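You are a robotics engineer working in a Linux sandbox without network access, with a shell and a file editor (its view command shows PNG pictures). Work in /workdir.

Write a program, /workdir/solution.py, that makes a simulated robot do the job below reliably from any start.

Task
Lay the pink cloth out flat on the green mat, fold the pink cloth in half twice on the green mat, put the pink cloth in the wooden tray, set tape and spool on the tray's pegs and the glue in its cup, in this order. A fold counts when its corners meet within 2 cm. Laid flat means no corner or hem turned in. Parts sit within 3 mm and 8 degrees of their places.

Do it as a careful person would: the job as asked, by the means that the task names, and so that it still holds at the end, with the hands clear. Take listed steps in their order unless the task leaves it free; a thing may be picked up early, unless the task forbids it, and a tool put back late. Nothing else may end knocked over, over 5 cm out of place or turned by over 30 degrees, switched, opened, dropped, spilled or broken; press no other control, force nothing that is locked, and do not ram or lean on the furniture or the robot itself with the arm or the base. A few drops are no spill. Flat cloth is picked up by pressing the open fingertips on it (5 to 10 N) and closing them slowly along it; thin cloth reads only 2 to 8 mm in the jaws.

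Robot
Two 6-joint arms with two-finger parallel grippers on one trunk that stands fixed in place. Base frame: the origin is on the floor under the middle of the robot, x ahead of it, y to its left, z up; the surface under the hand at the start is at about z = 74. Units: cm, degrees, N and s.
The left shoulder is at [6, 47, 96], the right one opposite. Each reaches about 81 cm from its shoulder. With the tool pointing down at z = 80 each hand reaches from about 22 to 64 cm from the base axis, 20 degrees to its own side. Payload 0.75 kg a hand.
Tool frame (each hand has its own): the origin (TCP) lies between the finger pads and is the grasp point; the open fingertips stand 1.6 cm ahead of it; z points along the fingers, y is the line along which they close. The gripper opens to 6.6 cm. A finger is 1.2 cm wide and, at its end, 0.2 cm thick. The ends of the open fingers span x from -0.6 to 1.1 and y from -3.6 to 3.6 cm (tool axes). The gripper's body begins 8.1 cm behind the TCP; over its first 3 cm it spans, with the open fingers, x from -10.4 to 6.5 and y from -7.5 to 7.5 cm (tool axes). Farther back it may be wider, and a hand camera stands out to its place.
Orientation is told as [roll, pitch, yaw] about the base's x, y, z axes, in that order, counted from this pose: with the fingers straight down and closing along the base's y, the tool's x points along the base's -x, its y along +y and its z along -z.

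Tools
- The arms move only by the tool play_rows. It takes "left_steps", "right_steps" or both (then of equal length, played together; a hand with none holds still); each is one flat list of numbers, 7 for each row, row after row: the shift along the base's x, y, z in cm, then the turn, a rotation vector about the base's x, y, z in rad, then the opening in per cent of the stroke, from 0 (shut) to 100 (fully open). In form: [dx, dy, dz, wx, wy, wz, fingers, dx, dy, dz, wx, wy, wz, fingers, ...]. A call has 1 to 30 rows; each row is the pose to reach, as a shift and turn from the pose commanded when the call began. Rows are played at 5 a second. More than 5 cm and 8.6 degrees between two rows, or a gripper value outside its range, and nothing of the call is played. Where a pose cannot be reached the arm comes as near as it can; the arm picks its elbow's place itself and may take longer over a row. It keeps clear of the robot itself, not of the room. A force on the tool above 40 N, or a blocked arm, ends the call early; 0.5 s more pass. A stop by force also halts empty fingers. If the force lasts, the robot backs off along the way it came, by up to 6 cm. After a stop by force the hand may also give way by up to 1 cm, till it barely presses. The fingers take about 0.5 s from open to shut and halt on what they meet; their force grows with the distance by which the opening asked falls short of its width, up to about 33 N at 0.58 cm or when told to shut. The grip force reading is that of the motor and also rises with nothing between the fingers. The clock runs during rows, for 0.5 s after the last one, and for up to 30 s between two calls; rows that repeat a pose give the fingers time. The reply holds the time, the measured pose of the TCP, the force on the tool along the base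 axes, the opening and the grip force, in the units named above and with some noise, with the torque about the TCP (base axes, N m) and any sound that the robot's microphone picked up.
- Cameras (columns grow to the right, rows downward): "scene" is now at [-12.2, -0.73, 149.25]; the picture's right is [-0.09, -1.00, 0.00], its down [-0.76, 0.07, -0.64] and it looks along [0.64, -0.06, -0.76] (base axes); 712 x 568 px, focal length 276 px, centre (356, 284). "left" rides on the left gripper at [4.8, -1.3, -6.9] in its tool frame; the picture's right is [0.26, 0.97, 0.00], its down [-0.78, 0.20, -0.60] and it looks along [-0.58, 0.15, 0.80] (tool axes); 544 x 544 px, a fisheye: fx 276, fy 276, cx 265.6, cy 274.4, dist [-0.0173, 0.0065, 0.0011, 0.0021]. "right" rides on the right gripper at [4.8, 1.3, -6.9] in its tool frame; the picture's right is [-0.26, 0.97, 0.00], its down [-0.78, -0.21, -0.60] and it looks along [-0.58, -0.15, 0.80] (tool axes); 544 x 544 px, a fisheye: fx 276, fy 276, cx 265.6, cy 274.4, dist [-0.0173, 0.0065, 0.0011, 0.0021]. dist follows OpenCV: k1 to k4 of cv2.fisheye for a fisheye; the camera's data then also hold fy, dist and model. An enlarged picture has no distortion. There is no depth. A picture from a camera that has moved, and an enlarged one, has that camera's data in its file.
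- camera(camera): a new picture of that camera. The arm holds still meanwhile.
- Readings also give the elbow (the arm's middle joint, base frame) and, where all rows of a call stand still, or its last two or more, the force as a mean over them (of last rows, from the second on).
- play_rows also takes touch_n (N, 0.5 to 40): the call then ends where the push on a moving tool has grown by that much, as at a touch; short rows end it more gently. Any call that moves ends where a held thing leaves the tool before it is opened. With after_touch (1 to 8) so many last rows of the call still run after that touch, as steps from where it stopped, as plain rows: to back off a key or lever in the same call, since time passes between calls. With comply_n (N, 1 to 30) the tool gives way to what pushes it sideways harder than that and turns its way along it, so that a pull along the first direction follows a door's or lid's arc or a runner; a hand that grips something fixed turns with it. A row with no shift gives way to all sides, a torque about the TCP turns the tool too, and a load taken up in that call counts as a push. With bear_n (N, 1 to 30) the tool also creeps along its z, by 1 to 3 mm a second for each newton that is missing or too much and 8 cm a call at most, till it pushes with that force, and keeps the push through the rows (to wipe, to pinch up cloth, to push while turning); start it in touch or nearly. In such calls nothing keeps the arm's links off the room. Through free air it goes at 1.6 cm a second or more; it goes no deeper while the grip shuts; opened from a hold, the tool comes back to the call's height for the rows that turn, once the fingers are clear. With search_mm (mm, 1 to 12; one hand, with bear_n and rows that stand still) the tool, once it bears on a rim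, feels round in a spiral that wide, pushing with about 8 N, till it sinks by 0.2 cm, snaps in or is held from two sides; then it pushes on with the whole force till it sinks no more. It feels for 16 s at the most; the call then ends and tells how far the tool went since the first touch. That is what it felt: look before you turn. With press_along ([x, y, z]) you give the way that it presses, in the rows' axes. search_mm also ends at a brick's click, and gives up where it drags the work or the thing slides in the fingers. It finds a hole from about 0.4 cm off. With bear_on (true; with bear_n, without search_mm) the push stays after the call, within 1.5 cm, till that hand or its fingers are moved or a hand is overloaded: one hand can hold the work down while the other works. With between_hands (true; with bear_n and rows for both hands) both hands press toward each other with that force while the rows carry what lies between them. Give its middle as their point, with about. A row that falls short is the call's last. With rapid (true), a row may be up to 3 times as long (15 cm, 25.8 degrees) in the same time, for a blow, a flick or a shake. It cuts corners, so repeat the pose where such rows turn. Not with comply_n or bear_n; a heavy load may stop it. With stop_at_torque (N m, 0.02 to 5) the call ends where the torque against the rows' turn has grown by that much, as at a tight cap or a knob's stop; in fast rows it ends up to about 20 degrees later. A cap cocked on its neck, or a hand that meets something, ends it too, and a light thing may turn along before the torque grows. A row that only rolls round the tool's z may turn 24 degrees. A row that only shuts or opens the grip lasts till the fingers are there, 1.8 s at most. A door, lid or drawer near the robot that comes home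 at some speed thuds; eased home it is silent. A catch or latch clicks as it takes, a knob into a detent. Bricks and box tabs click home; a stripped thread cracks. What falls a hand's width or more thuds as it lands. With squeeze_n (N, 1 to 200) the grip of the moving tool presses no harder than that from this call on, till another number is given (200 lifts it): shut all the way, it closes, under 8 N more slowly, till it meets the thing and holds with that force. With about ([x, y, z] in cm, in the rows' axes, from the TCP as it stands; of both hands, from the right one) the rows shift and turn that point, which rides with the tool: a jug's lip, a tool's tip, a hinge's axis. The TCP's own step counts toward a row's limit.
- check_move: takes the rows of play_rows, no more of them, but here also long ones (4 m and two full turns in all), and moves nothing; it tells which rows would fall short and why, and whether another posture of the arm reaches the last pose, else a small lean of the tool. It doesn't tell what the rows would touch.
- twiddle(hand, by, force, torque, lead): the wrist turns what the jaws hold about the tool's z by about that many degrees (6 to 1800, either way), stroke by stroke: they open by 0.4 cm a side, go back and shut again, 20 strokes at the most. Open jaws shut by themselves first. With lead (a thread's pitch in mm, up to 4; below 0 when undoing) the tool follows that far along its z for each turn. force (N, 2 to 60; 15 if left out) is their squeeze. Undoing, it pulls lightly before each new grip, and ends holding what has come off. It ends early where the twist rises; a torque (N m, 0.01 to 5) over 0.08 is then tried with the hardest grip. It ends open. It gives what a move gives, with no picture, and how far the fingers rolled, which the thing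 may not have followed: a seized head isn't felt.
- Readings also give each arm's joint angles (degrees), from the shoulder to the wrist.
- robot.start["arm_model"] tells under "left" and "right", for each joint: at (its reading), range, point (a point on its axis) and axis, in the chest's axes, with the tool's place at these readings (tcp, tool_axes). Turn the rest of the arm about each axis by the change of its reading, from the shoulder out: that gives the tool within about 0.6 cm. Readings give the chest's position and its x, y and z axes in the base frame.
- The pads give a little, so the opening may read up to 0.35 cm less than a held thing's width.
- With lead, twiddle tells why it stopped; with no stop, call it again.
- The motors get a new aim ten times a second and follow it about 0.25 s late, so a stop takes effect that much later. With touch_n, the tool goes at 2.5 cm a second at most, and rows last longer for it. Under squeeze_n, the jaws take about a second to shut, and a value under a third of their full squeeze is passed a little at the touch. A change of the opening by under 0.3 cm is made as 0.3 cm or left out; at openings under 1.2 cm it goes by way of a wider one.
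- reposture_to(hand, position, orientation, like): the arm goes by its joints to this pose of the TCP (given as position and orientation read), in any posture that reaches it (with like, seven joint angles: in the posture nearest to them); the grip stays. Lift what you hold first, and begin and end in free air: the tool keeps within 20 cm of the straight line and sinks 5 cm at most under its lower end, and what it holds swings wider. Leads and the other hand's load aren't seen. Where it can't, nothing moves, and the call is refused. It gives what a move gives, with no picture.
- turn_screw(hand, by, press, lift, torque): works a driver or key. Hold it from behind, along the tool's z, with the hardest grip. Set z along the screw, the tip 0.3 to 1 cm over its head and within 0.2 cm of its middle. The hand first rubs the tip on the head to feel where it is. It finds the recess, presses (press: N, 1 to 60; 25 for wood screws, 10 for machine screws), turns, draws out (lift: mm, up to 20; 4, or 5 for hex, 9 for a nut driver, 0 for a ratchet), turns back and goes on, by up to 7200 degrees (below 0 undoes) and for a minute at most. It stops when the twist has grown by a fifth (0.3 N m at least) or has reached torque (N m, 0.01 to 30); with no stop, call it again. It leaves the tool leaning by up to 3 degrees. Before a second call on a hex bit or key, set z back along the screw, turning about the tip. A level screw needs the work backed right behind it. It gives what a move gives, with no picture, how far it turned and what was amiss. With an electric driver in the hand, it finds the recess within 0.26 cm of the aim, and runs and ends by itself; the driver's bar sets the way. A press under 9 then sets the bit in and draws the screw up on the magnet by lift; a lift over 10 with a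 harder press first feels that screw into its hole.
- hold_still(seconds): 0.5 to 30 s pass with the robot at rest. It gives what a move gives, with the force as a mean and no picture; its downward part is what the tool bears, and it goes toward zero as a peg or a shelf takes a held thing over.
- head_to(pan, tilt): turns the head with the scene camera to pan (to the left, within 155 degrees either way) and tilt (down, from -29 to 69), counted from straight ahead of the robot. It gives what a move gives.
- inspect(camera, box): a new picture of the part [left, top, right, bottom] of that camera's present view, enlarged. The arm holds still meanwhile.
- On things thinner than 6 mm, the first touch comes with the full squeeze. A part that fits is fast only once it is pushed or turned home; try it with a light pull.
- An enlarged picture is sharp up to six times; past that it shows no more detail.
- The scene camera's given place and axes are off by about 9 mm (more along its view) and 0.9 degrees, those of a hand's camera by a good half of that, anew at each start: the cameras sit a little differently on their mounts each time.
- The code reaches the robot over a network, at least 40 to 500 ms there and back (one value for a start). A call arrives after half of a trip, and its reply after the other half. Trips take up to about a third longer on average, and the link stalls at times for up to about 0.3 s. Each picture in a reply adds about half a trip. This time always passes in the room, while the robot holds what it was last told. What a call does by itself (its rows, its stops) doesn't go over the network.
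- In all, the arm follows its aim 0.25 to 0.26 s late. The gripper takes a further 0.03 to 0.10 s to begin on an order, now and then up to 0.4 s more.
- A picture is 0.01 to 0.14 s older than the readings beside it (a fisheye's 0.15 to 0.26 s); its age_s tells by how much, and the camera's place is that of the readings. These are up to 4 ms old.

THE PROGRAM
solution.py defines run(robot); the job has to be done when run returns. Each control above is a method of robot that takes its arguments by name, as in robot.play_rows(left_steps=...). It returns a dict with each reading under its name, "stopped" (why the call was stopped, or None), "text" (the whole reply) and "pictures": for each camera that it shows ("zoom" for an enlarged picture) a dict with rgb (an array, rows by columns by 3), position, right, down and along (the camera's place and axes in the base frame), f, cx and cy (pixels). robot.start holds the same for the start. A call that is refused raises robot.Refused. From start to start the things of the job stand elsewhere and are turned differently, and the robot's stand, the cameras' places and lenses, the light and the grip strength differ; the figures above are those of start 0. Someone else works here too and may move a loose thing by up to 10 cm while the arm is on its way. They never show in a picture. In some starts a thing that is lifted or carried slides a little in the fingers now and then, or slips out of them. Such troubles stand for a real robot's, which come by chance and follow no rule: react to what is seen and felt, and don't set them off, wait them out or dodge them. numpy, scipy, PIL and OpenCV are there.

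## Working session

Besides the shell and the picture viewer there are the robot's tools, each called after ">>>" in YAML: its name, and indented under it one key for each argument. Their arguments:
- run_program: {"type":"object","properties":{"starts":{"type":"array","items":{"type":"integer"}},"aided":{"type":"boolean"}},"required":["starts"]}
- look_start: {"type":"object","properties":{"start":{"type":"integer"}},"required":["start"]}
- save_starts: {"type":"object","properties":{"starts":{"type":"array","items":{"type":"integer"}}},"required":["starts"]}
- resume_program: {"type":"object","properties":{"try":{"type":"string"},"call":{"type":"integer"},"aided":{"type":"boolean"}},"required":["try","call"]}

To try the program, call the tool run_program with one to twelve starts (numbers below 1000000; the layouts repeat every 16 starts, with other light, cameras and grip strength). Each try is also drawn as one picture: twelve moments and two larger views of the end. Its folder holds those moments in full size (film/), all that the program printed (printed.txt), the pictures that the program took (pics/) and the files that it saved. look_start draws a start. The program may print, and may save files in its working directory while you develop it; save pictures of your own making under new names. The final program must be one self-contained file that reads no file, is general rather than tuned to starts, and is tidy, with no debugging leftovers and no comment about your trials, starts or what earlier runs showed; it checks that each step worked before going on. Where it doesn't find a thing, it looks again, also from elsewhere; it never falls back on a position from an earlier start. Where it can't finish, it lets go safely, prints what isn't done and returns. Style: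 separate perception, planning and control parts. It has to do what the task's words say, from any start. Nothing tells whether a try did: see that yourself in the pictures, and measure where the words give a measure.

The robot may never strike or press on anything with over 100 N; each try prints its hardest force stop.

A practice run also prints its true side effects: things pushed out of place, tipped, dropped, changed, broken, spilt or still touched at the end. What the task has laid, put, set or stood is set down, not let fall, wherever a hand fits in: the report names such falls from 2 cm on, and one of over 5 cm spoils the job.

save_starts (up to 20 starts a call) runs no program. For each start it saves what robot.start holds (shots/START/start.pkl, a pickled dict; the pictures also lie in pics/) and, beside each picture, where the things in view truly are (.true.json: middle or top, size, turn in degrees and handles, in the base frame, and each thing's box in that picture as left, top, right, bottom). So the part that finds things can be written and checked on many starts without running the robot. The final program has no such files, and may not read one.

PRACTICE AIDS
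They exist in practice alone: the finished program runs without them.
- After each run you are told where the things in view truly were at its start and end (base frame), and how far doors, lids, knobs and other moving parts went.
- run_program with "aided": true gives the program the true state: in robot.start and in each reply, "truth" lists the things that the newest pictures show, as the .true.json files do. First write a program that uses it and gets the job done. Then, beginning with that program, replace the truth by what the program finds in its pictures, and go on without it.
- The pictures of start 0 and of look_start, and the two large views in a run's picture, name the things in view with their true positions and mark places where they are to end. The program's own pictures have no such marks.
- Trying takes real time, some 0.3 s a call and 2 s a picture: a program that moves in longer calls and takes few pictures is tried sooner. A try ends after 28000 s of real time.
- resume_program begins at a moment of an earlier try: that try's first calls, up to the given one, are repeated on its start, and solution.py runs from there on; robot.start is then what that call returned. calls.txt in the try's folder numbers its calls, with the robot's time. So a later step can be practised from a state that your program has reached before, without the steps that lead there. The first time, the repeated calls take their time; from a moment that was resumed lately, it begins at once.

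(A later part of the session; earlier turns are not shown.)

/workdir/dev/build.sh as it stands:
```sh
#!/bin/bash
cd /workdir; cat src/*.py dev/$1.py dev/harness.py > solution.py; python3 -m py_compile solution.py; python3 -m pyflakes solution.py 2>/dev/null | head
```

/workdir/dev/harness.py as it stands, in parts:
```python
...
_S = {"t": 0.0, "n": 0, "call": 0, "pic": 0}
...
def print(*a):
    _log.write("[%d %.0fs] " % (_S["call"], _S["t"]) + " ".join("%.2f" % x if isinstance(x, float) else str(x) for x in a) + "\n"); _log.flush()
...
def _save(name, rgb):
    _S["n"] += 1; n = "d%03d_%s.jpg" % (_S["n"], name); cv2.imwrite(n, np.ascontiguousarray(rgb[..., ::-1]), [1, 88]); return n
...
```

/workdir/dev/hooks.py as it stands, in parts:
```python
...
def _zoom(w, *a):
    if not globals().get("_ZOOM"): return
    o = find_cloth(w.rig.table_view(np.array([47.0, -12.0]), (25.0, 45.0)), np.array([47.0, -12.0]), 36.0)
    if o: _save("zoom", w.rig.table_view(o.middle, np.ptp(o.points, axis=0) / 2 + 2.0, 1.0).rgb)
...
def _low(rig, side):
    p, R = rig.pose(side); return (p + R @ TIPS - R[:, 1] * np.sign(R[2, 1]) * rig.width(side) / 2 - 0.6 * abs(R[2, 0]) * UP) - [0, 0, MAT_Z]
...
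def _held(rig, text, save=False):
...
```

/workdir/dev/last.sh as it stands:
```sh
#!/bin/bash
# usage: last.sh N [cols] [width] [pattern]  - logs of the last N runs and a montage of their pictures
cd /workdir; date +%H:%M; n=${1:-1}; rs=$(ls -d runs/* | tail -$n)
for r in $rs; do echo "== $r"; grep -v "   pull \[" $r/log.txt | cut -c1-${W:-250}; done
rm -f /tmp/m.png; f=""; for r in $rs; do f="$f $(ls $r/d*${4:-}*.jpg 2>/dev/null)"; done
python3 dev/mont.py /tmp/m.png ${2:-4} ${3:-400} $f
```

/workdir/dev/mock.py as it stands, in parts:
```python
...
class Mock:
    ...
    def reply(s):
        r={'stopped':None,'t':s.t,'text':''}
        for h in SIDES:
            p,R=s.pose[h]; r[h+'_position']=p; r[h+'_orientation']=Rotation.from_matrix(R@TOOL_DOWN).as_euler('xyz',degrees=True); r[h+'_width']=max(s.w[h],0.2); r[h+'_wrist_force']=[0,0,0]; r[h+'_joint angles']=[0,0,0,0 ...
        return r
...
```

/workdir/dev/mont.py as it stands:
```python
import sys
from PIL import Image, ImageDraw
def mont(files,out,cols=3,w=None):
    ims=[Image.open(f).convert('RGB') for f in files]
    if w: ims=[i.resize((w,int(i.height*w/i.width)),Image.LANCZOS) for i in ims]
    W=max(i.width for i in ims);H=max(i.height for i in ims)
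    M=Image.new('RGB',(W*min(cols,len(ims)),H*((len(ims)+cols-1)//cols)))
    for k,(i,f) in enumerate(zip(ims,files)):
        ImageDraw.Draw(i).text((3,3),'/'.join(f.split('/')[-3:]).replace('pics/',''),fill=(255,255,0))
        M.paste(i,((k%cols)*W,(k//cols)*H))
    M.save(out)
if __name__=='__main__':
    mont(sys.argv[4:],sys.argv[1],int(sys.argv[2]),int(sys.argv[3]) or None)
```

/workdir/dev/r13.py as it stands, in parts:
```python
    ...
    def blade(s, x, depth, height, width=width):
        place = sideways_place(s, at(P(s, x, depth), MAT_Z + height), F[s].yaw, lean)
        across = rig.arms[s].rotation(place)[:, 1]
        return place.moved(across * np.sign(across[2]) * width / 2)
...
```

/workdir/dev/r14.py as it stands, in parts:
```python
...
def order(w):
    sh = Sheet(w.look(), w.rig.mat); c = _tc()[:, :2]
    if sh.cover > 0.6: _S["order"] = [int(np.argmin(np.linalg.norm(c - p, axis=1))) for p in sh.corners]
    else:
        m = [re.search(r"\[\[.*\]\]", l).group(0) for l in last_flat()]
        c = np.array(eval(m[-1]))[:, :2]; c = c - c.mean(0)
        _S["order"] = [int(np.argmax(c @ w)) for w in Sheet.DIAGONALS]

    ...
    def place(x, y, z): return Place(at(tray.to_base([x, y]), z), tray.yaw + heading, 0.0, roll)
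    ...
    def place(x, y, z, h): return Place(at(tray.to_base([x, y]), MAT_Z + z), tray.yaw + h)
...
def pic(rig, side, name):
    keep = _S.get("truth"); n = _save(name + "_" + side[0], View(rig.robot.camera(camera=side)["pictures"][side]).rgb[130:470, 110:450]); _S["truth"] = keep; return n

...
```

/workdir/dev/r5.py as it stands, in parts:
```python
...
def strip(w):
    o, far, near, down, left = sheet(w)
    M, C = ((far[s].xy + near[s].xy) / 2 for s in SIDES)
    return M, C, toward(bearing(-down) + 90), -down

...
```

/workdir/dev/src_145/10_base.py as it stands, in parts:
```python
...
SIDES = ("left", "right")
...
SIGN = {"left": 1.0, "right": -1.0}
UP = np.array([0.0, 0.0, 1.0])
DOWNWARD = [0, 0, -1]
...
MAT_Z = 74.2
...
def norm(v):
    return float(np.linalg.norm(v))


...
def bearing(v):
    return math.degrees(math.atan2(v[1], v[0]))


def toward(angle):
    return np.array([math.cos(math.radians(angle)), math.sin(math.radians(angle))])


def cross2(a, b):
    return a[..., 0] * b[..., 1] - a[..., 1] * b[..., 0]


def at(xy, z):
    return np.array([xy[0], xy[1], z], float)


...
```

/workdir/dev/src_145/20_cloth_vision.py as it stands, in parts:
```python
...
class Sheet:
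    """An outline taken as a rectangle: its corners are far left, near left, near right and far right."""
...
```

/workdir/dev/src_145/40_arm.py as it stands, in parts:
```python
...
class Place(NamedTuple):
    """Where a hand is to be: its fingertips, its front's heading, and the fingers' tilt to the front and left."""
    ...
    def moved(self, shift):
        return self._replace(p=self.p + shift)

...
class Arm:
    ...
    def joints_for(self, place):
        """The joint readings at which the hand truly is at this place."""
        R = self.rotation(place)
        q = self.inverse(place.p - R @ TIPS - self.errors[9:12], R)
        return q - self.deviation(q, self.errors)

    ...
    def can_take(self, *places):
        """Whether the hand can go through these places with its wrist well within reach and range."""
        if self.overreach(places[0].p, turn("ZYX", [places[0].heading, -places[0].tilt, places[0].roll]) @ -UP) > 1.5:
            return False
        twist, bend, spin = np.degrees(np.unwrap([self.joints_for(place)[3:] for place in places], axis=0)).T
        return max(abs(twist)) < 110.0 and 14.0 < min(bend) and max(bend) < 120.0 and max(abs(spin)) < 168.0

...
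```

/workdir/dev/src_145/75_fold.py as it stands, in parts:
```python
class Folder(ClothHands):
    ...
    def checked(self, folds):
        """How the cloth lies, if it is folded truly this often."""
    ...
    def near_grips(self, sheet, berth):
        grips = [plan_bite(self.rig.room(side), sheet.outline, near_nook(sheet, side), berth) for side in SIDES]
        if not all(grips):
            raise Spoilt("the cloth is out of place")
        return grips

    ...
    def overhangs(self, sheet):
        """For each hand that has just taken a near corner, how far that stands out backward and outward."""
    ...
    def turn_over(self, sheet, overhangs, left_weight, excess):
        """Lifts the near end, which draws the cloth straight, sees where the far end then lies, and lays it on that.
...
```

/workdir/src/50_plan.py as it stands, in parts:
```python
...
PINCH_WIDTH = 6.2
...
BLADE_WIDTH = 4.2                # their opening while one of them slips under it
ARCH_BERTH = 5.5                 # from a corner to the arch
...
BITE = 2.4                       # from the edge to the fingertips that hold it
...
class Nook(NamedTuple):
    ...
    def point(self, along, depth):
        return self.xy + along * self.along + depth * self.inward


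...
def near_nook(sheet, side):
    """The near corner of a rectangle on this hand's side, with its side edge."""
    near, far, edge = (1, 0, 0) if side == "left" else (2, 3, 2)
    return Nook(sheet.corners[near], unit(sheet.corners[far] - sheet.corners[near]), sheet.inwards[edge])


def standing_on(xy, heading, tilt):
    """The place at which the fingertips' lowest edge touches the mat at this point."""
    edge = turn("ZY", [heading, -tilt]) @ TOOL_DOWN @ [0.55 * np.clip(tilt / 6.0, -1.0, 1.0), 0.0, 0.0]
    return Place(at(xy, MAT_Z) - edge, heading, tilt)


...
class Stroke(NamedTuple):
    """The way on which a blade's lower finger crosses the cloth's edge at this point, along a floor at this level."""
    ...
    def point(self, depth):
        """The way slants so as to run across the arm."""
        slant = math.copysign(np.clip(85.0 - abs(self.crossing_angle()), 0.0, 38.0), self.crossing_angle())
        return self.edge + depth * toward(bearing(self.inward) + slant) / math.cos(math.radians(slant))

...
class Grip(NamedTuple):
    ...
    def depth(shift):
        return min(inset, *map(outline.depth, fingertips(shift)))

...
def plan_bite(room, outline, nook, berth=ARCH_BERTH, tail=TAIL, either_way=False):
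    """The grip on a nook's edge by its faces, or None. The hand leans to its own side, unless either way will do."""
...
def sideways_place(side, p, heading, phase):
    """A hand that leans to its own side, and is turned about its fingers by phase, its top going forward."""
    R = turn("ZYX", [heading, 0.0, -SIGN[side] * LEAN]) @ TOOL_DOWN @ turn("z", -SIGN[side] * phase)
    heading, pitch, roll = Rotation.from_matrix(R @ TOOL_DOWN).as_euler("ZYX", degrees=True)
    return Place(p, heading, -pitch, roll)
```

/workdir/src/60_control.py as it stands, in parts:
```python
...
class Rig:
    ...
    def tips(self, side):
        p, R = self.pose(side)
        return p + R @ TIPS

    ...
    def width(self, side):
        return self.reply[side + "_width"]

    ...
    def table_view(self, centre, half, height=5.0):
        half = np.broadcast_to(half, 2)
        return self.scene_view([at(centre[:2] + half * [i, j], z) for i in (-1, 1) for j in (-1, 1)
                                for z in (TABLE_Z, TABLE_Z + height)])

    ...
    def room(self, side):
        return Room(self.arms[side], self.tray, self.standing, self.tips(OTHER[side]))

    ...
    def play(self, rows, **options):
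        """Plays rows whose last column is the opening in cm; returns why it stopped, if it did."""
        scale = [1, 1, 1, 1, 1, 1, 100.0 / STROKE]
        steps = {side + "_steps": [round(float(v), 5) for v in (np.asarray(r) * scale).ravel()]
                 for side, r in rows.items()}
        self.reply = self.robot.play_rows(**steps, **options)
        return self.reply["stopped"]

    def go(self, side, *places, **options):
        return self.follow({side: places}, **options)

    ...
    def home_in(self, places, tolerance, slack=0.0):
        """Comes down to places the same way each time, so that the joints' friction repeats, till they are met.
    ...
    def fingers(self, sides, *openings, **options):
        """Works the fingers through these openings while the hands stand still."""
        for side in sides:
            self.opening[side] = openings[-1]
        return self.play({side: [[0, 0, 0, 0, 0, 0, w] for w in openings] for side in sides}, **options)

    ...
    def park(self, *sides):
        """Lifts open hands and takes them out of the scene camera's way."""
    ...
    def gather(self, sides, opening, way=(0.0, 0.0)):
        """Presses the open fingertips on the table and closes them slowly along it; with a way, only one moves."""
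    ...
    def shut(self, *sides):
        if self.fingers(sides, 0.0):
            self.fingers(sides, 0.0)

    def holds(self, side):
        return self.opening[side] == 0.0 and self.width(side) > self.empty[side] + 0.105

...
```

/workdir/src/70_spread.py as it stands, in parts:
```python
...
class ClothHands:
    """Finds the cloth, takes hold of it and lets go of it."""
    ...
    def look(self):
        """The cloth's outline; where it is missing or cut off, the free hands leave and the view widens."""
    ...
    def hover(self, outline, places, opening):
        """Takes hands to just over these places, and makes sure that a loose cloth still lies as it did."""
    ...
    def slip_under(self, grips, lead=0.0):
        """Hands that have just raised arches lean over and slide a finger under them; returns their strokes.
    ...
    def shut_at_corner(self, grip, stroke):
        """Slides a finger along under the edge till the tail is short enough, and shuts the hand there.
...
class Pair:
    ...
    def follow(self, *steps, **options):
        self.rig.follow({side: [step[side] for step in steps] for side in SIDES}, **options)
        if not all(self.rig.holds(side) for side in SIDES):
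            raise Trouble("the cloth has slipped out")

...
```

```bash
cd /workdir; grep -h "nipped\|leant" runs/147_start2/log.txt; sed -n '/^class Room/,/^def /p' src/55_part_plan.py; cat >> dev/r14.py <<'E'

def low_take(F, strip, grip, lean=56.0, skim=-0.15, width=2.4, berth=6.0, inset=1.8, force=6.0):
    rig, side, nook = F.rig, grip.side, grip.nook
    stand = standing_on(nook.point(berth, inset), bearing(nook.inward), 0.0)
    F.hover(strip.outline, {side: stand}, PINCH_WIDTH)
    rig.go(side, stand.moved(0.5 * UP), speed=1.2, settle=1); rig.gather([side], width)
    steep = grip.blade._replace(roll=math.copysign(lean, grip.blade.roll))
    print("  can", side, rig.arms[side].can_take(steep.place(nook.point(berth, -2.0), 0.1, BLADE_WIDTH)), rig.arms[side].can_take(steep.place(nook.point(berth - 1.5, 2.0), 0.1, BLADE_WIDTH)), np.degrees(rig.arms[side].joints_for(steep.place(nook.point(berth - 1.5, 2.0), 0.1, BLADE_WIDTH))))
    Stroke.skim = lambda s: skim
    def glide(strokes, steps, **o):
        steps = [(d, h + 0.35 * (d < -1.5)) for d, h in steps]
        r = ClothHands.glide(F, strokes, steps, **o); print("     glide", steps[-1], _low(rig, side) - at(strokes[side].point(steps[-1][0]), 0), rig.reply[side + "_wrist_force"]); return r
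    F.glide = glide
    stroke = F.slip_under([grip._replace(blade=steep)])[side]
    r = F.shut_at_corner(grip, stroke); print("  low take", r, rig.width(side)); _held(rig, "shut")
    return r

def exp_low(F, side="left", **k):
    rig = F.rig; order(F); strip = Sheet(F.look(), rig.mat)
    grips = dict(zip(SIDES, F.near_grips(strip, ARCH_BERTH))); print([_g(g) for g in grips.values()])
    low_take(F, strip, grips[side], **k)
E
echo "145 exp_low(F)
145 exp_low(F, 'right')" > dev/queue; dev/build.sh r14
```

```text
[12 318s]   nipped right d005_nipped_r.jpg [1.09 2.26 0.01] 0.25
[14 320s]   leant right d006_leant_r.jpg 0.24
[22 332s]   nipped left d009_nipped_l.jpg [ 0.65 -2.42  0.25] 0.20
[24 335s]   leant left d010_leant_l.jpg 0.18
class Room:
    """What stands about the mat, for telling how clear of it one arm's hand and its load stay."""
    DECK = (19.3, 83.6)          # the robot's own deck ends at this x, and is this high

    def __init__(self, arm, tray, standing, other_hand):
        self.arm, self.tray = arm, tray
        self.posts = [(foot, part.radius, foot[2] + part.height) for part, foot in standing.items()]
        self.posts += [(tray.to_base(part.seat), radius, TRAY_Z + part.lip) for part, radius in zip(PARTS, (1.2, 0.5, 2.3))]
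        self.posts += [(arm.shoulder, 9.0, arm.shoulder[2]), (other_hand, 8.0, math.inf)]

    def clearance(self, points):
        z = points[:, 2]
        gaps = [np.maximum(np.linalg.norm(points[:, :2] - xy[:2], axis=1) - radius, z - top) for xy, radius, top in self.posts]
        gaps.append(np.maximum(np.abs(self.tray.to_local(points)).max(1) - TRAY_HALF, z - TRAY_RIM_Z))
        gaps.append(np.maximum(points[:, 0] - self.DECK[0], z - self.DECK[1]))
        return float(np.min(gaps))

    def hand_clearance(self, place, opening):
        fingers = [(x * (0.65 + 0.28 * h), side * (opening / 2 + thick * min(0.25 + 0.38 * h, 2.6)), -h)
                   for h in (0.0, 1.2, 2.5, 4.0, 6.0, 8.0) for x in (-1, 0, 1) for side in (-1, 1) for thick in (0, 1)]
        body = [(x, y * half, -9.7) for x, half in ((-10.7, 3.0), (-7.0, 4.0), (-3.0, 7.5), (0.0, 7.5), (3.0, 7.5))
                for y in (-1.0, -0.5, 0.0, 0.5, 1.0)]
        camera = [(x, y, -7.5) for x in (4.0, 6.2) for y in (-3.0, 0.0, 3.0)]
        return self.clearance(place.p + np.array(fingers + body + camera) @ self.arm.rotation(place).T)

    def grasp(self, part, foot):
        """The grasp from above that stays clearest, is little tilted and needs little turning afterwards."""
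        def merit(place):
            clearance = min(self.hand_clearance(place.moved(rise * UP), grasp_opening(part)) for rise in (0.0, 2.0, 4.0))
            return min(clearance, 1.3) - abs(place.tilt) / 60.0 - abs(place.heading - self.tray.yaw) / 200.0

        places = [Place(foot + part.grip * UP, heading, tilt) for heading in range(-105, 106, 15) for tilt in (0, -10, -20)]
        return max(places, key=merit)

    def route(self, part, start, end):
        """Places that take a held part round whatever stands between, staying low for as long as they can."""
        def clearance(path):
            ring = np.array([at(part.radius * toward(a), z - part.grip) for a in range(0, 360, 30) for z in (0.0, part.height)])
            places = [Place(*(np.add(m, u * np.subtract(n, m)) for m, n in zip(a, b)))
                      for a, b in zip([start] + path, path) for u in np.linspace(0.1, 1.0, 10)]
            return min(min(self.clearance(place.p + ring), self.hand_clearance(place, 2 * part.radius)) for place in places)

        way, options = unit((end.p - start.p)[:2]), []
        for level, aside, back in itertools.product((0.0, 1.5, 7.0), (0.0, 4.0, -4.0, 8.0, -8.0), (5.5, 11.0)):
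            via = end._replace(p=at(end.p[:2] - back * way + aside * way[::-1] * [-1, 1], end.p[2] + level))
            for rise in (start.p[2] + 1.3, via.p[2]):
                path = [start.at_height(rise), via._replace(heading=(start.heading + end.heading) / 2), end.moved(level * UP), end]
                options.append((clearance(path[:3]), path))
                if options[-1][0] > 0.8:
                    return path
        return max(options, key=lambda option: option[0])[1]


def grasp_opening(part):
```

>>> resume_program:
  try: "145_start2"
  call: 151
  aided: true

```text
start 2: the program ran to its end; ended at 337 s after 19 calls; force stops 0; side effects: none; picture: runs/154_start2/film.png
truly, at the start (base frame, cm): pink cloth middle [48.4, 31.3, 76.6], its own corners [[42.0, 41.1, 74.6], [41.3, 31.9, 75.2], [39.2, 21.7, 75.8], [56.8, 34.5, 74.1]], 26% lying open; green mat top [49.0, -10.0, 74.2], turned -90.0 degrees; wooden tray top [56.0, -47.0, 74.5], turned -90.0 degrees; narrow green tape roll middle [30.1, -37.9, 74.8], turned 178.0 degrees; copper wire spool middle [27.9, -45.9, 76.0], turned -173.0 degrees; small white glue bottle middle [29.2, -61.4, 78.7], turned -124.0 degrees; wooden tray middle [51.5, -47.0, 75.7], turned -90.0 degrees
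truly, at the end (base frame, cm): pink cloth middle [46.4, -5.2, 74.4], its own corners [[63.2, 3.9, 74.4], [63.8, 3.6, 74.3], [28.9, 2.1, 74.3], [29.1, 1.9, 74.4]], 49% lying open; green mat top [49.0, -10.0, 74.2], turned -90.0 degrees; wooden tray top [56.0, -47.0, 74.5], turned -90.0 degrees; narrow green tape roll middle [30.1, -37.9, 74.8], turned 178.0 degrees; copper wire spool middle [27.9, -45.9, 76.0], turned -173.0 degrees; small white glue bottle middle [29.2, -61.4, 78.7], turned -124.0 degrees; wooden tray middle [51.5, -47.0, 75.7], turned -90.0 degrees
```

```bash
cd /workdir; dev/last.sh 1 5 360
```

```text
09:52
== runs/154_start2
[1 305s] 145 exp_low(F) 09:51:21
[2 305s]   look d001_scene.jpg cover 0.48 [[65.7, 2.1, 74.4], [65.5, 2.2, 74.3], [31.1, 5.8, 74.3], [31.6, 5.5, 74.4]] 0.48
[3 305s]   look d002_scene.jpg cover 0.48 [[65.7, 2.1, 74.4], [65.5, 2.2, 74.3], [31.1, 5.8, 74.3], [31.6, 5.5, 74.4]] 0.48
[3 305s] [('left', 'B-45/-5', array([35.18,  1.24]), -96, 0, 0.6), ('right', 'B+36/-6', array([35.05, -7.96]), 83, 0, 1.1)]
[7 318s]   can left True True [-41.81  54.32  94.66 -99.78  42.25  51.2 ]
[9 325s]      glide (-2.0, 1.0499999999999998) [-0.02 -0.27  1.11] [1.3, -0.7, 2.8]
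[10 325s]      mouth d003_mouth.jpg aside 0.0 depth 0.0
[11 328s]      glide (0.6, 0.0) [0.62 0.24 0.38] [5.8, 17.6, 16.4]
[12 330s]      glide (2.1, 0.25) [1.74 1.23 0.35] [-0.4, 13.4, 17.7]
[12 330s]      slid [('l', -42, array([1.74, 1.23, 0.35]))]
[13 330s]      bite left d004_bite.jpg cover 0.1 tail 0.8 true tail 4.8 out 0.5 z 0.1 tipz 0.36 want 2.30
[14 332s]      SHORT left [33.25  2.05 76.28] [31.08  0.62 75.98] [49.6, 40.0, 0.0, 102.2, 80.2, 31.8, -28.8]
[15 332s]      bite left d005_bite.jpg cover 0.1 tail 2.7 true tail 2.5 out 0.1 z 0.1 tipz 0.32 want 2.30
[18 337s]   low take False 0.00
[19 337s]   HELD shut  corner-tips [-4.8 -1.3 -0.7] [ 30.8  47.3 -28.2] tips [33.8  4.   0.8] [ 32.3 -42.7  28.3] far [28.8  2.9  0. ] [63.7  4.4  0. ] [0.0, 0.0]
[19 337s] 09:52:07
[19 337s] real time 47
```

View /tmp/m.png

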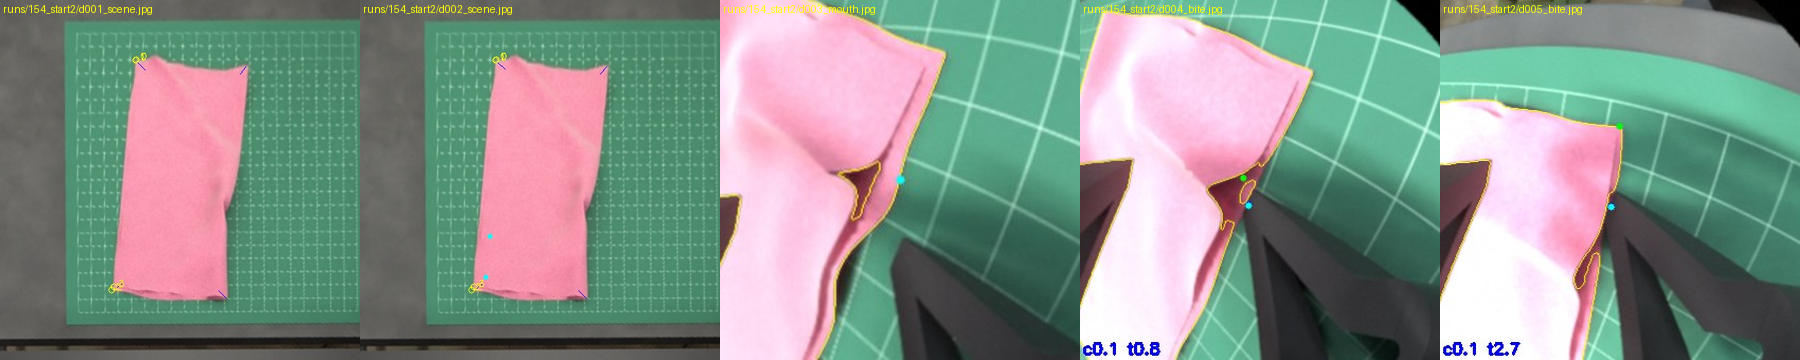

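```bash
cd /workdir; cat >> dev/r14.py <<'E'

def exp_mid(F, inset=2.0, tilt=33.0, roll=20.0, width=PINCH_WIDTH, goal=38.0, shift=0.0, top=17.5, path=((17.0, 14.5), (13.0, 12.6), (8.0, 9.5), (4.0, 6.0), (1.0, 3.0), (0.0, 1.5))):
    rig = F.rig; order(F); strip = Sheet(F.look(), rig.mat); ahead = toward(rig.mat.yaw)
    stands = {side: standing_on(strip.middles[k] + inset * strip.inwards[k] + shift * ahead, bearing(strip.inwards[k]), tilt) for side, k in zip(SIDES, (0, 2))}
    F.hover(strip.outline, stands, width)
    rig.home_in({s: p.moved(0.6 * UP) for s, p in stands.items()}, 0.15, 0.5); print("  homed", [rig.tips(s) - stands[s].p for s in SIDES])
    rig.gather(SIDES, 0.0); print("  pinched", [rig.tips(s) - stands[s].p for s in SIDES], [rig.width(s) for s in SIDES], [pic(rig, s, "pinched") for s in SIDES])
    left, right = (rig.tips(s)[:2] for s in SIDES); mid, span = (left + right) / 2, norm(left - right)
    def places(m, z, r=0.0): return {s: Place(at(m + SIGN[s] * toward(rig.mat.yaw + 90.0) * span / 2, MAT_Z + z), rig.mat.yaw - SIGN[s] * 90.0, tilt, SIGN[s] * r) for s in SIDES}
    def go(*steps, **o): return rig.follow({s: [p[s] for p in steps] for s in SIDES}, **o)
    def snap(t):
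        v = rig.table_view(np.array([48.0, -4.0]), (18.0, 16.0), 19.0); print("  ", t, _save(t, v.rgb), _tc().round(1).tolist(), [rig.width(s) for s in SIDES])
    end = np.array([goal, mid[1]])
    print("  can", [[rig.arms[s].can_take(places(end, 1.5, r)[s]) for r in (0, 10, 20, 30, 40)] for s in SIDES])
    go(places(mid, 7.0), speed=1.5, settle=1); [pic(rig, s, "tent") for s in SIDES]; snap("tent")
    go(places(mid, top), places(end + 20.0 * ahead, top), speed=1.7, settle=4); [pic(rig, s, "hang") for s in SIDES]; snap("hang")
    go(*[places(end + d * ahead, z, roll * np.clip(1 - d / 13.0, 0, 1)) for d, z in path], speed=1.5, settle=1); snap("laid")
    rig.fingers(SIDES, 2.5)
    go(places(end - 2.0 * ahead, 2.0, roll), places(end - 4.0 * ahead, 3.5, roll), places(end - 4.0 * ahead, 8.0), speed=1.2)
    rig.park(*SIDES); _zoom(F); F.checked(2)
E
echo "145 exp_mid(F)" > dev/queue; dev/build.sh r14
```

```text
(no output)
```

>>> resume_program:
  try: "145_start2"
  call: 151
  aided: true

```text
start 2: the program ran to its end; ended at 359 s after 30 calls; force stops 0; side effects: none; picture: runs/155_start2/film.png
truly, at the start (base frame, cm): pink cloth middle [48.4, 31.3, 76.6], its own corners [[42.0, 41.1, 74.6], [41.3, 31.9, 75.2], [39.2, 21.7, 75.8], [56.8, 34.5, 74.1]], 26% lying open; green mat top [49.0, -10.0, 74.2], turned -90.0 degrees; wooden tray top [56.0, -47.0, 74.5], turned -90.0 degrees; narrow green tape roll middle [30.1, -37.9, 74.8], turned 178.0 degrees; copper wire spool middle [27.9, -45.9, 76.0], turned -173.0 degrees; small white glue bottle middle [29.2, -61.4, 78.7], turned -124.0 degrees; wooden tray middle [51.5, -47.0, 75.7], turned -90.0 degrees
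truly, at the end (base frame, cm): pink cloth middle [43.7, -3.8, 74.9], its own corners [[52.1, 5.4, 74.3], [54.7, 2.8, 74.7], [51.5, 4.6, 74.3], [48.5, 4.6, 74.3]], 26% lying open; green mat top [49.0, -10.0, 74.2], turned -90.0 degrees; wooden tray top [56.0, -47.0, 74.5], turned -90.0 degrees; narrow green tape roll middle [30.1, -37.9, 74.8], turned 178.0 degrees; copper wire spool middle [27.9, -45.9, 76.0], turned -173.0 degrees; small white glue bottle middle [29.2, -61.4, 78.7], turned -124.0 degrees; wooden tray middle [51.5, -47.0, 75.7], turned -90.0 degrees
EXC              ~~~~~~~~~^^^
  File "solution.py", line 1917, in checked
    raise Spoilt(f"the cloth does not lie true after {folds} folds")
<run_path>.Spoilt: the cloth does not lie true after 2 folds
```

```bash
cd /workdir; dev/last.sh 1 5 360
```

```text
09:57
== runs/155_start2
[1 305s] 145 exp_mid(F) 09:54:13
[2 305s]   look d001_scene.jpg cover 0.48 [[65.7, 2.1, 74.4], [65.5, 2.2, 74.3], [31.1, 5.8, 74.3], [31.6, 5.5, 74.4]] 0.48
[3 305s]   look d002_scene.jpg cover 0.48 [[65.7, 2.1, 74.4], [65.5, 2.2, 74.3], [31.1, 5.8, 74.3], [31.6, 5.5, 74.4]] 0.48
[7 314s]   homed [array([-0.  ,  0.06,  0.62]), array([-0.06,  0.21,  0.59])]
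[10 325s]   pinched [array([ 0.29, -0.53,  0.24]), array([0.42, 0.68, 0.14])] [0.85, 0.74] ['d003_pinched_l.jpg', 'd004_pinched_r.jpg']
[10 325s]   can [[np.True_, np.True_, np.False_, np.False_, np.False_], [np.True_, np.True_, np.False_, np.False_, np.False_]]
[14 327s]    tent d007_tent.jpg [[60.8, 5.0, 0.1], [62.0, 4.0, 0.1], [34.3, 5.2, 0.0], [35.2, 5.0, 0.1]] [0.24, 0.27]
[18 333s]    hang d010_hang.jpg [[61.9, 6.4, 2.9], [59.3, 4.2, 0.2], [57.7, 5.2, 1.6], [55.8, 3.8, 3.3]] [0.24, 0.27]
[20 339s]    laid d011_laid.jpg [[52.0, 6.2, 0.0], [54.6, 3.6, 0.4], [51.4, 5.4, 0.0], [48.3, 5.4, 0.0]] [0.22, 0.27]
[30 358s]   look d013_scene.jpg cover 0.25 [[52.1, 5.4, 74.3], [54.7, 2.8, 74.7], [51.5, 4.6, 74.3], [48.5, 4.6, 74.3]] 0.26
[30 358s]   folded? 2 flaw 1.96 rough 0.04 cover 0.248 sides [18.1  16.53 19.06 17.83] diag [26.66 23.84] dents [0.68 0.58 0.3  0.14] cham [2.06 1.   2.76 0.3 ] ext 15.0 mid [44.37 -3.13] TRUE gap 6.5 far-near L [3. 0. 0.] R [ 2.6 -2.6  0.4] L-R [-3.
[30 358s] Traceback (most recent call last):
  File "solution.py", line 2688, in run
    try: _run(_Robot(robot))
         ~~~~^^^^^^^^^^^^^^^
  File "solution.py", line 2262, in run
    exec(cmd, globals(), dict(rig=rig, F=Folder(rig), S=Stower(rig)))
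    ~~~~^^^^^^^^^^^^^^^^^^^^^^^^^^^^^^^^^^^^^^^^^^^^^^^^^^^^^^^^^^^^^
  File "<string>", line 1, in <module>
  File "solution.py", line 2603, in exp_mid
    rig.park(*SIDES); _zoom(F); F.checked(2)
                                ~~~~~~~~~^^^
  File "solution.py", line 1917, in checked
    raise Spoilt(f"the cloth does not lie true after {folds} folds")
<run_path>.Spoilt: the cloth does not lie true after 2 folds

[30 358s] real time 169
```

View /tmp/m.png

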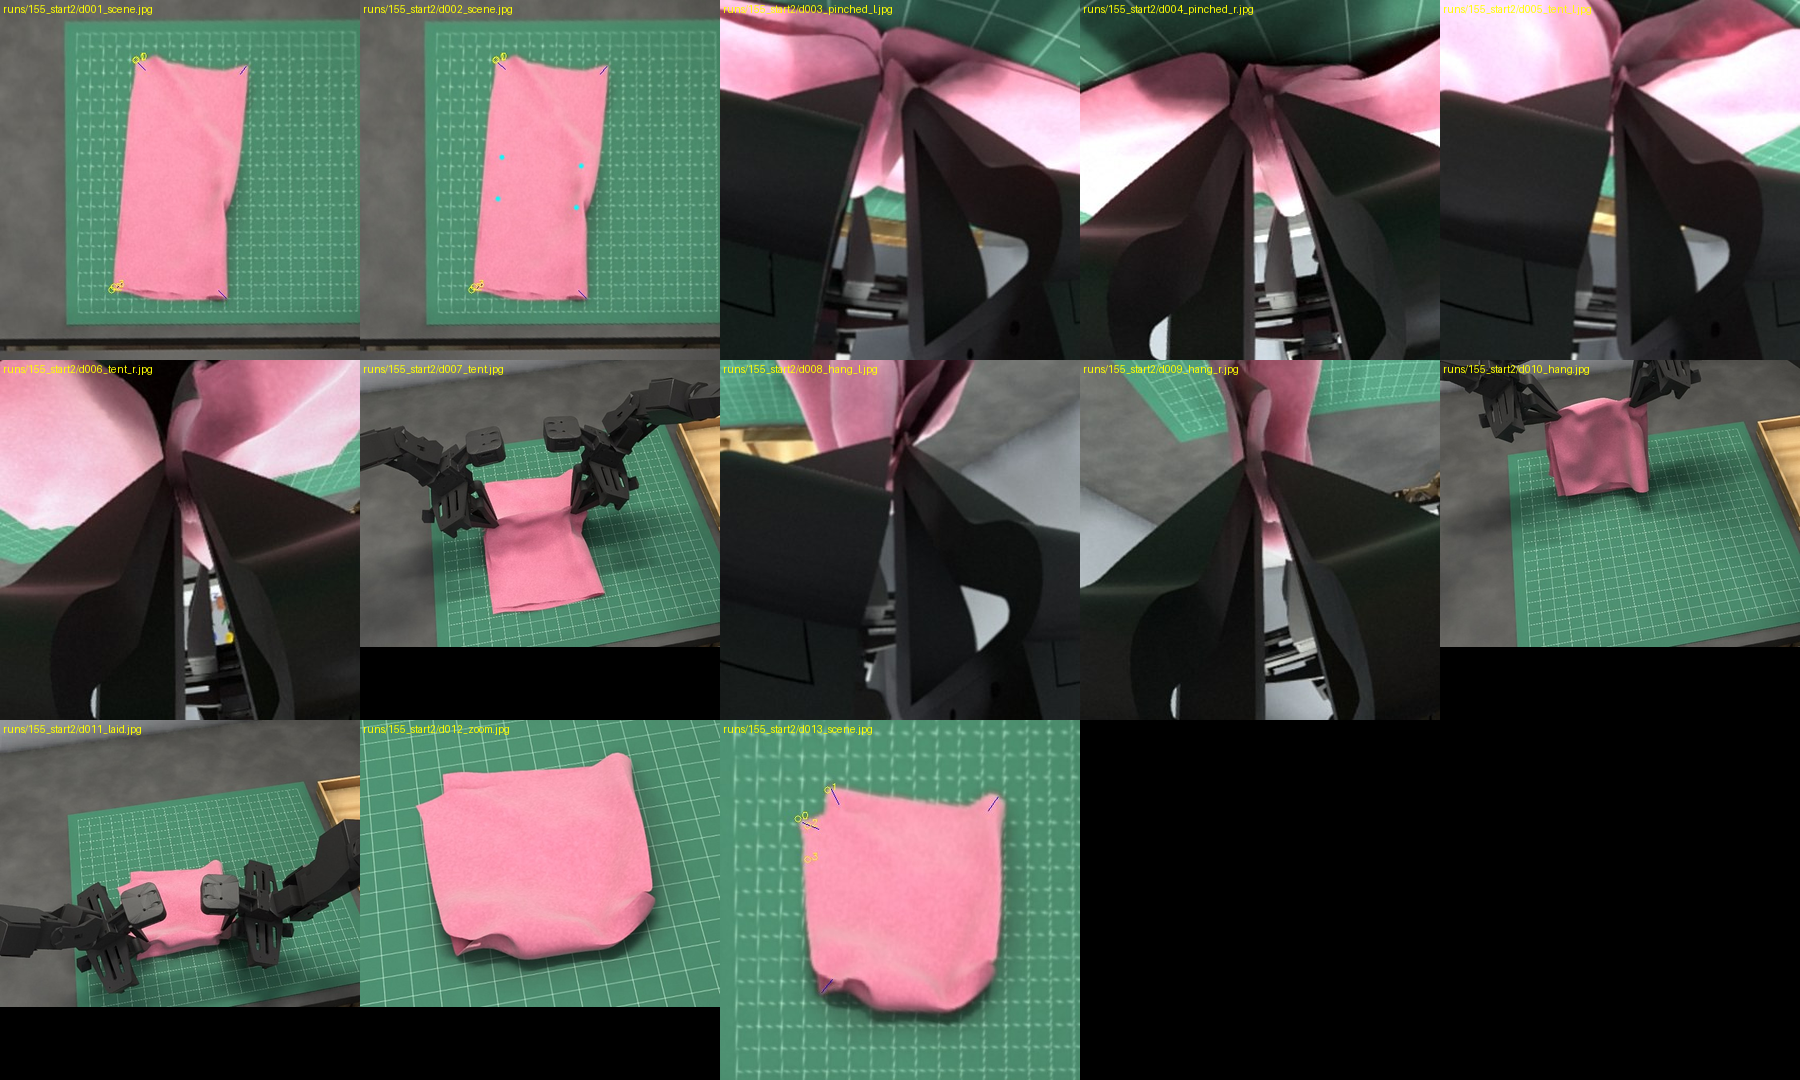

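```bash
cd /workdir; cat >> dev/r14.py <<'E'

def shove2(F, outline, side, edge, way, heading, depth, opening, tilt=0.0, roll=2.5, out=1.4):
    rig, width = F.rig, depth + out
    stand = standing_on(edge + (depth - width / 2 - outline.depth(edge)) * way, heading, tilt)._replace(roll=math.copysign(roll, cross2(toward(heading), way)))
    F.hover(outline, {side: stand}, width); print("   can", rig.arms[side].can_take(stand))
    rig.home_in({side: stand.moved(0.6 * UP)}, 0.2, 0.6); print("   stand miss", rig.tips(side) - stand.p)
    closing = np.linspace(width, opening, 1 + math.ceil((width - opening) / 0.7))
    rows = [[*np.multiply(way, (width - w) / 2), 0, 0, 0, 0, w] for w in (*[width] * 10, *closing, opening, opening)]
    rig.opening[side] = opening
    if rig.play({side: rows}, bear_n=5.0, press_along=DOWNWARD, **({"bear_on": True} if opening else {})) or not opening: rig.fingers([side], opening, opening)
    print("   shoved", rig.tips(side) - stand.p - at(way * (width - opening) / 2, 0), rig.width(side))

def exp_held(F, inset=4.3, base=5.1, end=3.0, tilt=44.0, high=0.5, deep=3.2, tail=2.2, fold=True):
    rig = F.rig; order(F); strip = Sheet(F.look(), rig.mat); nook = near_nook(strip, "left")
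    grip = plan_bite(rig.room("left"), strip.outline, nook)
    shove2(F, strip.outline, "right", nook.point(0.0, inset), nook.along, bearing(-nook.inward), base, end, tilt)
    along = (rig.tips("right")[:2] - nook.xy) @ nook.along
    def place(depth, height, width=BLADE_WIDTH, a=along): return grip.blade.place(nook.point(a, depth), height, width)
    rig.go("left", place(-7.0, 7.0), place(-3.5, 2.5), place(-2.0, high + 0.3), opening=BLADE_WIDTH, speed=2.5, settle=2)
    pic(rig, "left", "mouth"); _held(rig, "arch")
    rig.go("left", place(-1.2, high), place(BITE - 0.2, high), speed=0.8, settle=1); print("   low", _low(rig, "left") - at(nook.point(along, BITE), 0))
    pic(rig, "left", "under")
    rig.go("left", *[place(BITE - 0.2, 0.8, w) for w in (2.0, 1.0)], opening=2.0, speed=0.8); rig.shut("left")
    rig.go("right", rig.place("right").moved(at(2.0 * nook.inward, 3.0)), speed=1.5)
    _held(rig, "shut", True); c = _tc()[_S["order"]]
    if not fold or not rig.holds("left") or np.sort(c[:, 2])[-2] < 0.25: return
    rn = near_nook(strip, "right")
    shove2(F, strip.outline, "right", rn.point(tail, 0.0), rn.inward, bearing(rn.along), deep, 0.0, 0.0, 3.0); pic(rig, "right", "nipped")
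    rig.go("right", rig.place("right").moved(1.0 * UP), sideways_place("right", at(rig.tips("right"), MAT_Z + 1.3), bearing(rn.along), 0.0), speed=1.0, may_stop=True)
    o = F.overhangs(strip)
    if not rig.holds("right"): return
    o[1] = np.array([tail, deep / 1.2 - 0.3])
    F.turn_over(strip, o, 0.95, (0.6, 0.0)); F.checked(2)
E
echo "145 exp_held(F)" > dev/queue; dev/build.sh r14
```

```text
(no output)
```

>>> resume_program:
  try: "145_start2"
  call: 151
  aided: true

```text
start 2: the program ran to its end; ended at 335 s after 17 calls; force stops 0; side effects: kit cloth is still touched; picture: runs/156_start2/film.png
truly, at the start (base frame, cm): pink cloth middle [48.4, 31.3, 76.6], its own corners [[42.0, 41.1, 74.6], [41.3, 31.9, 75.2], [39.2, 21.7, 75.8], [56.8, 34.5, 74.1]], 26% lying open; green mat top [49.0, -10.0, 74.2], turned -90.0 degrees; wooden tray top [56.0, -47.0, 74.5], turned -90.0 degrees; narrow green tape roll middle [30.1, -37.9, 74.8], turned 178.0 degrees; copper wire spool middle [27.9, -45.9, 76.0], turned -173.0 degrees; small white glue bottle middle [29.2, -61.4, 78.7], turned -124.0 degrees; wooden tray middle [51.5, -47.0, 75.7], turned -90.0 degrees
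truly, at the end (base frame, cm): pink cloth middle [47.4, -3.8, 74.6], its own corners [[65.4, 2.2, 74.4], [65.3, 2.4, 74.3], [31.3, 3.3, 74.3], [32.8, 5.4, 76.5]], 47% lying open; green mat top [49.0, -10.0, 74.2], turned -90.0 degrees; narrow green tape roll middle [30.1, -37.9, 74.8], turned 178.0 degrees; copper wire spool middle [27.9, -45.9, 76.0], turned -173.0 degrees; small white glue bottle middle [29.2, -61.4, 78.7], turned -124.0 degrees
```

```bash
cd /workdir; dev/last.sh 1 5 360
```

```text
10:00
== runs/156_start2
[1 305s] 145 exp_held(F) 09:59:01
[2 305s]   look d001_scene.jpg cover 0.48 [[65.7, 2.1, 74.4], [65.5, 2.2, 74.3], [31.1, 5.8, 74.3], [31.6, 5.5, 74.4]] 0.48
[3 305s]   look d002_scene.jpg cover 0.48 [[65.7, 2.1, 74.4], [65.5, 2.2, 74.3], [31.1, 5.8, 74.3], [31.6, 5.5, 74.4]] 0.48
[5 311s]    can False
[7 314s]    stand miss [-0.18  0.11  0.55]
[8 319s]    shoved [-0.39  0.79 -0.05] 2.98
[11 324s]   HELD arch  corner-tips [-1.6 -0.6 -2. ] [-0.6 -0.7 -1.7] tips [33.   7.3  2. ] [33.3  3.1  0.2] far [65.2  3.2  0. ] [65.3  3.1  0.1] [4.24, 3.0]
[12 326s]    low [0.19 0.36 0.3 ]
[17 335s]   HELD shut d005_shut.jpg corner-tips [-2.   0.3 -0.8] [-0.5  2.4  1.4] tips [33.2  3.8  0.8] [33.4  0.2  2.1] far [65.2  3.2  0. ] [65.3  3.   0.1] [0.28, 3.0]
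[17 335s] 10:00:26
[17 335s] real time 86
```

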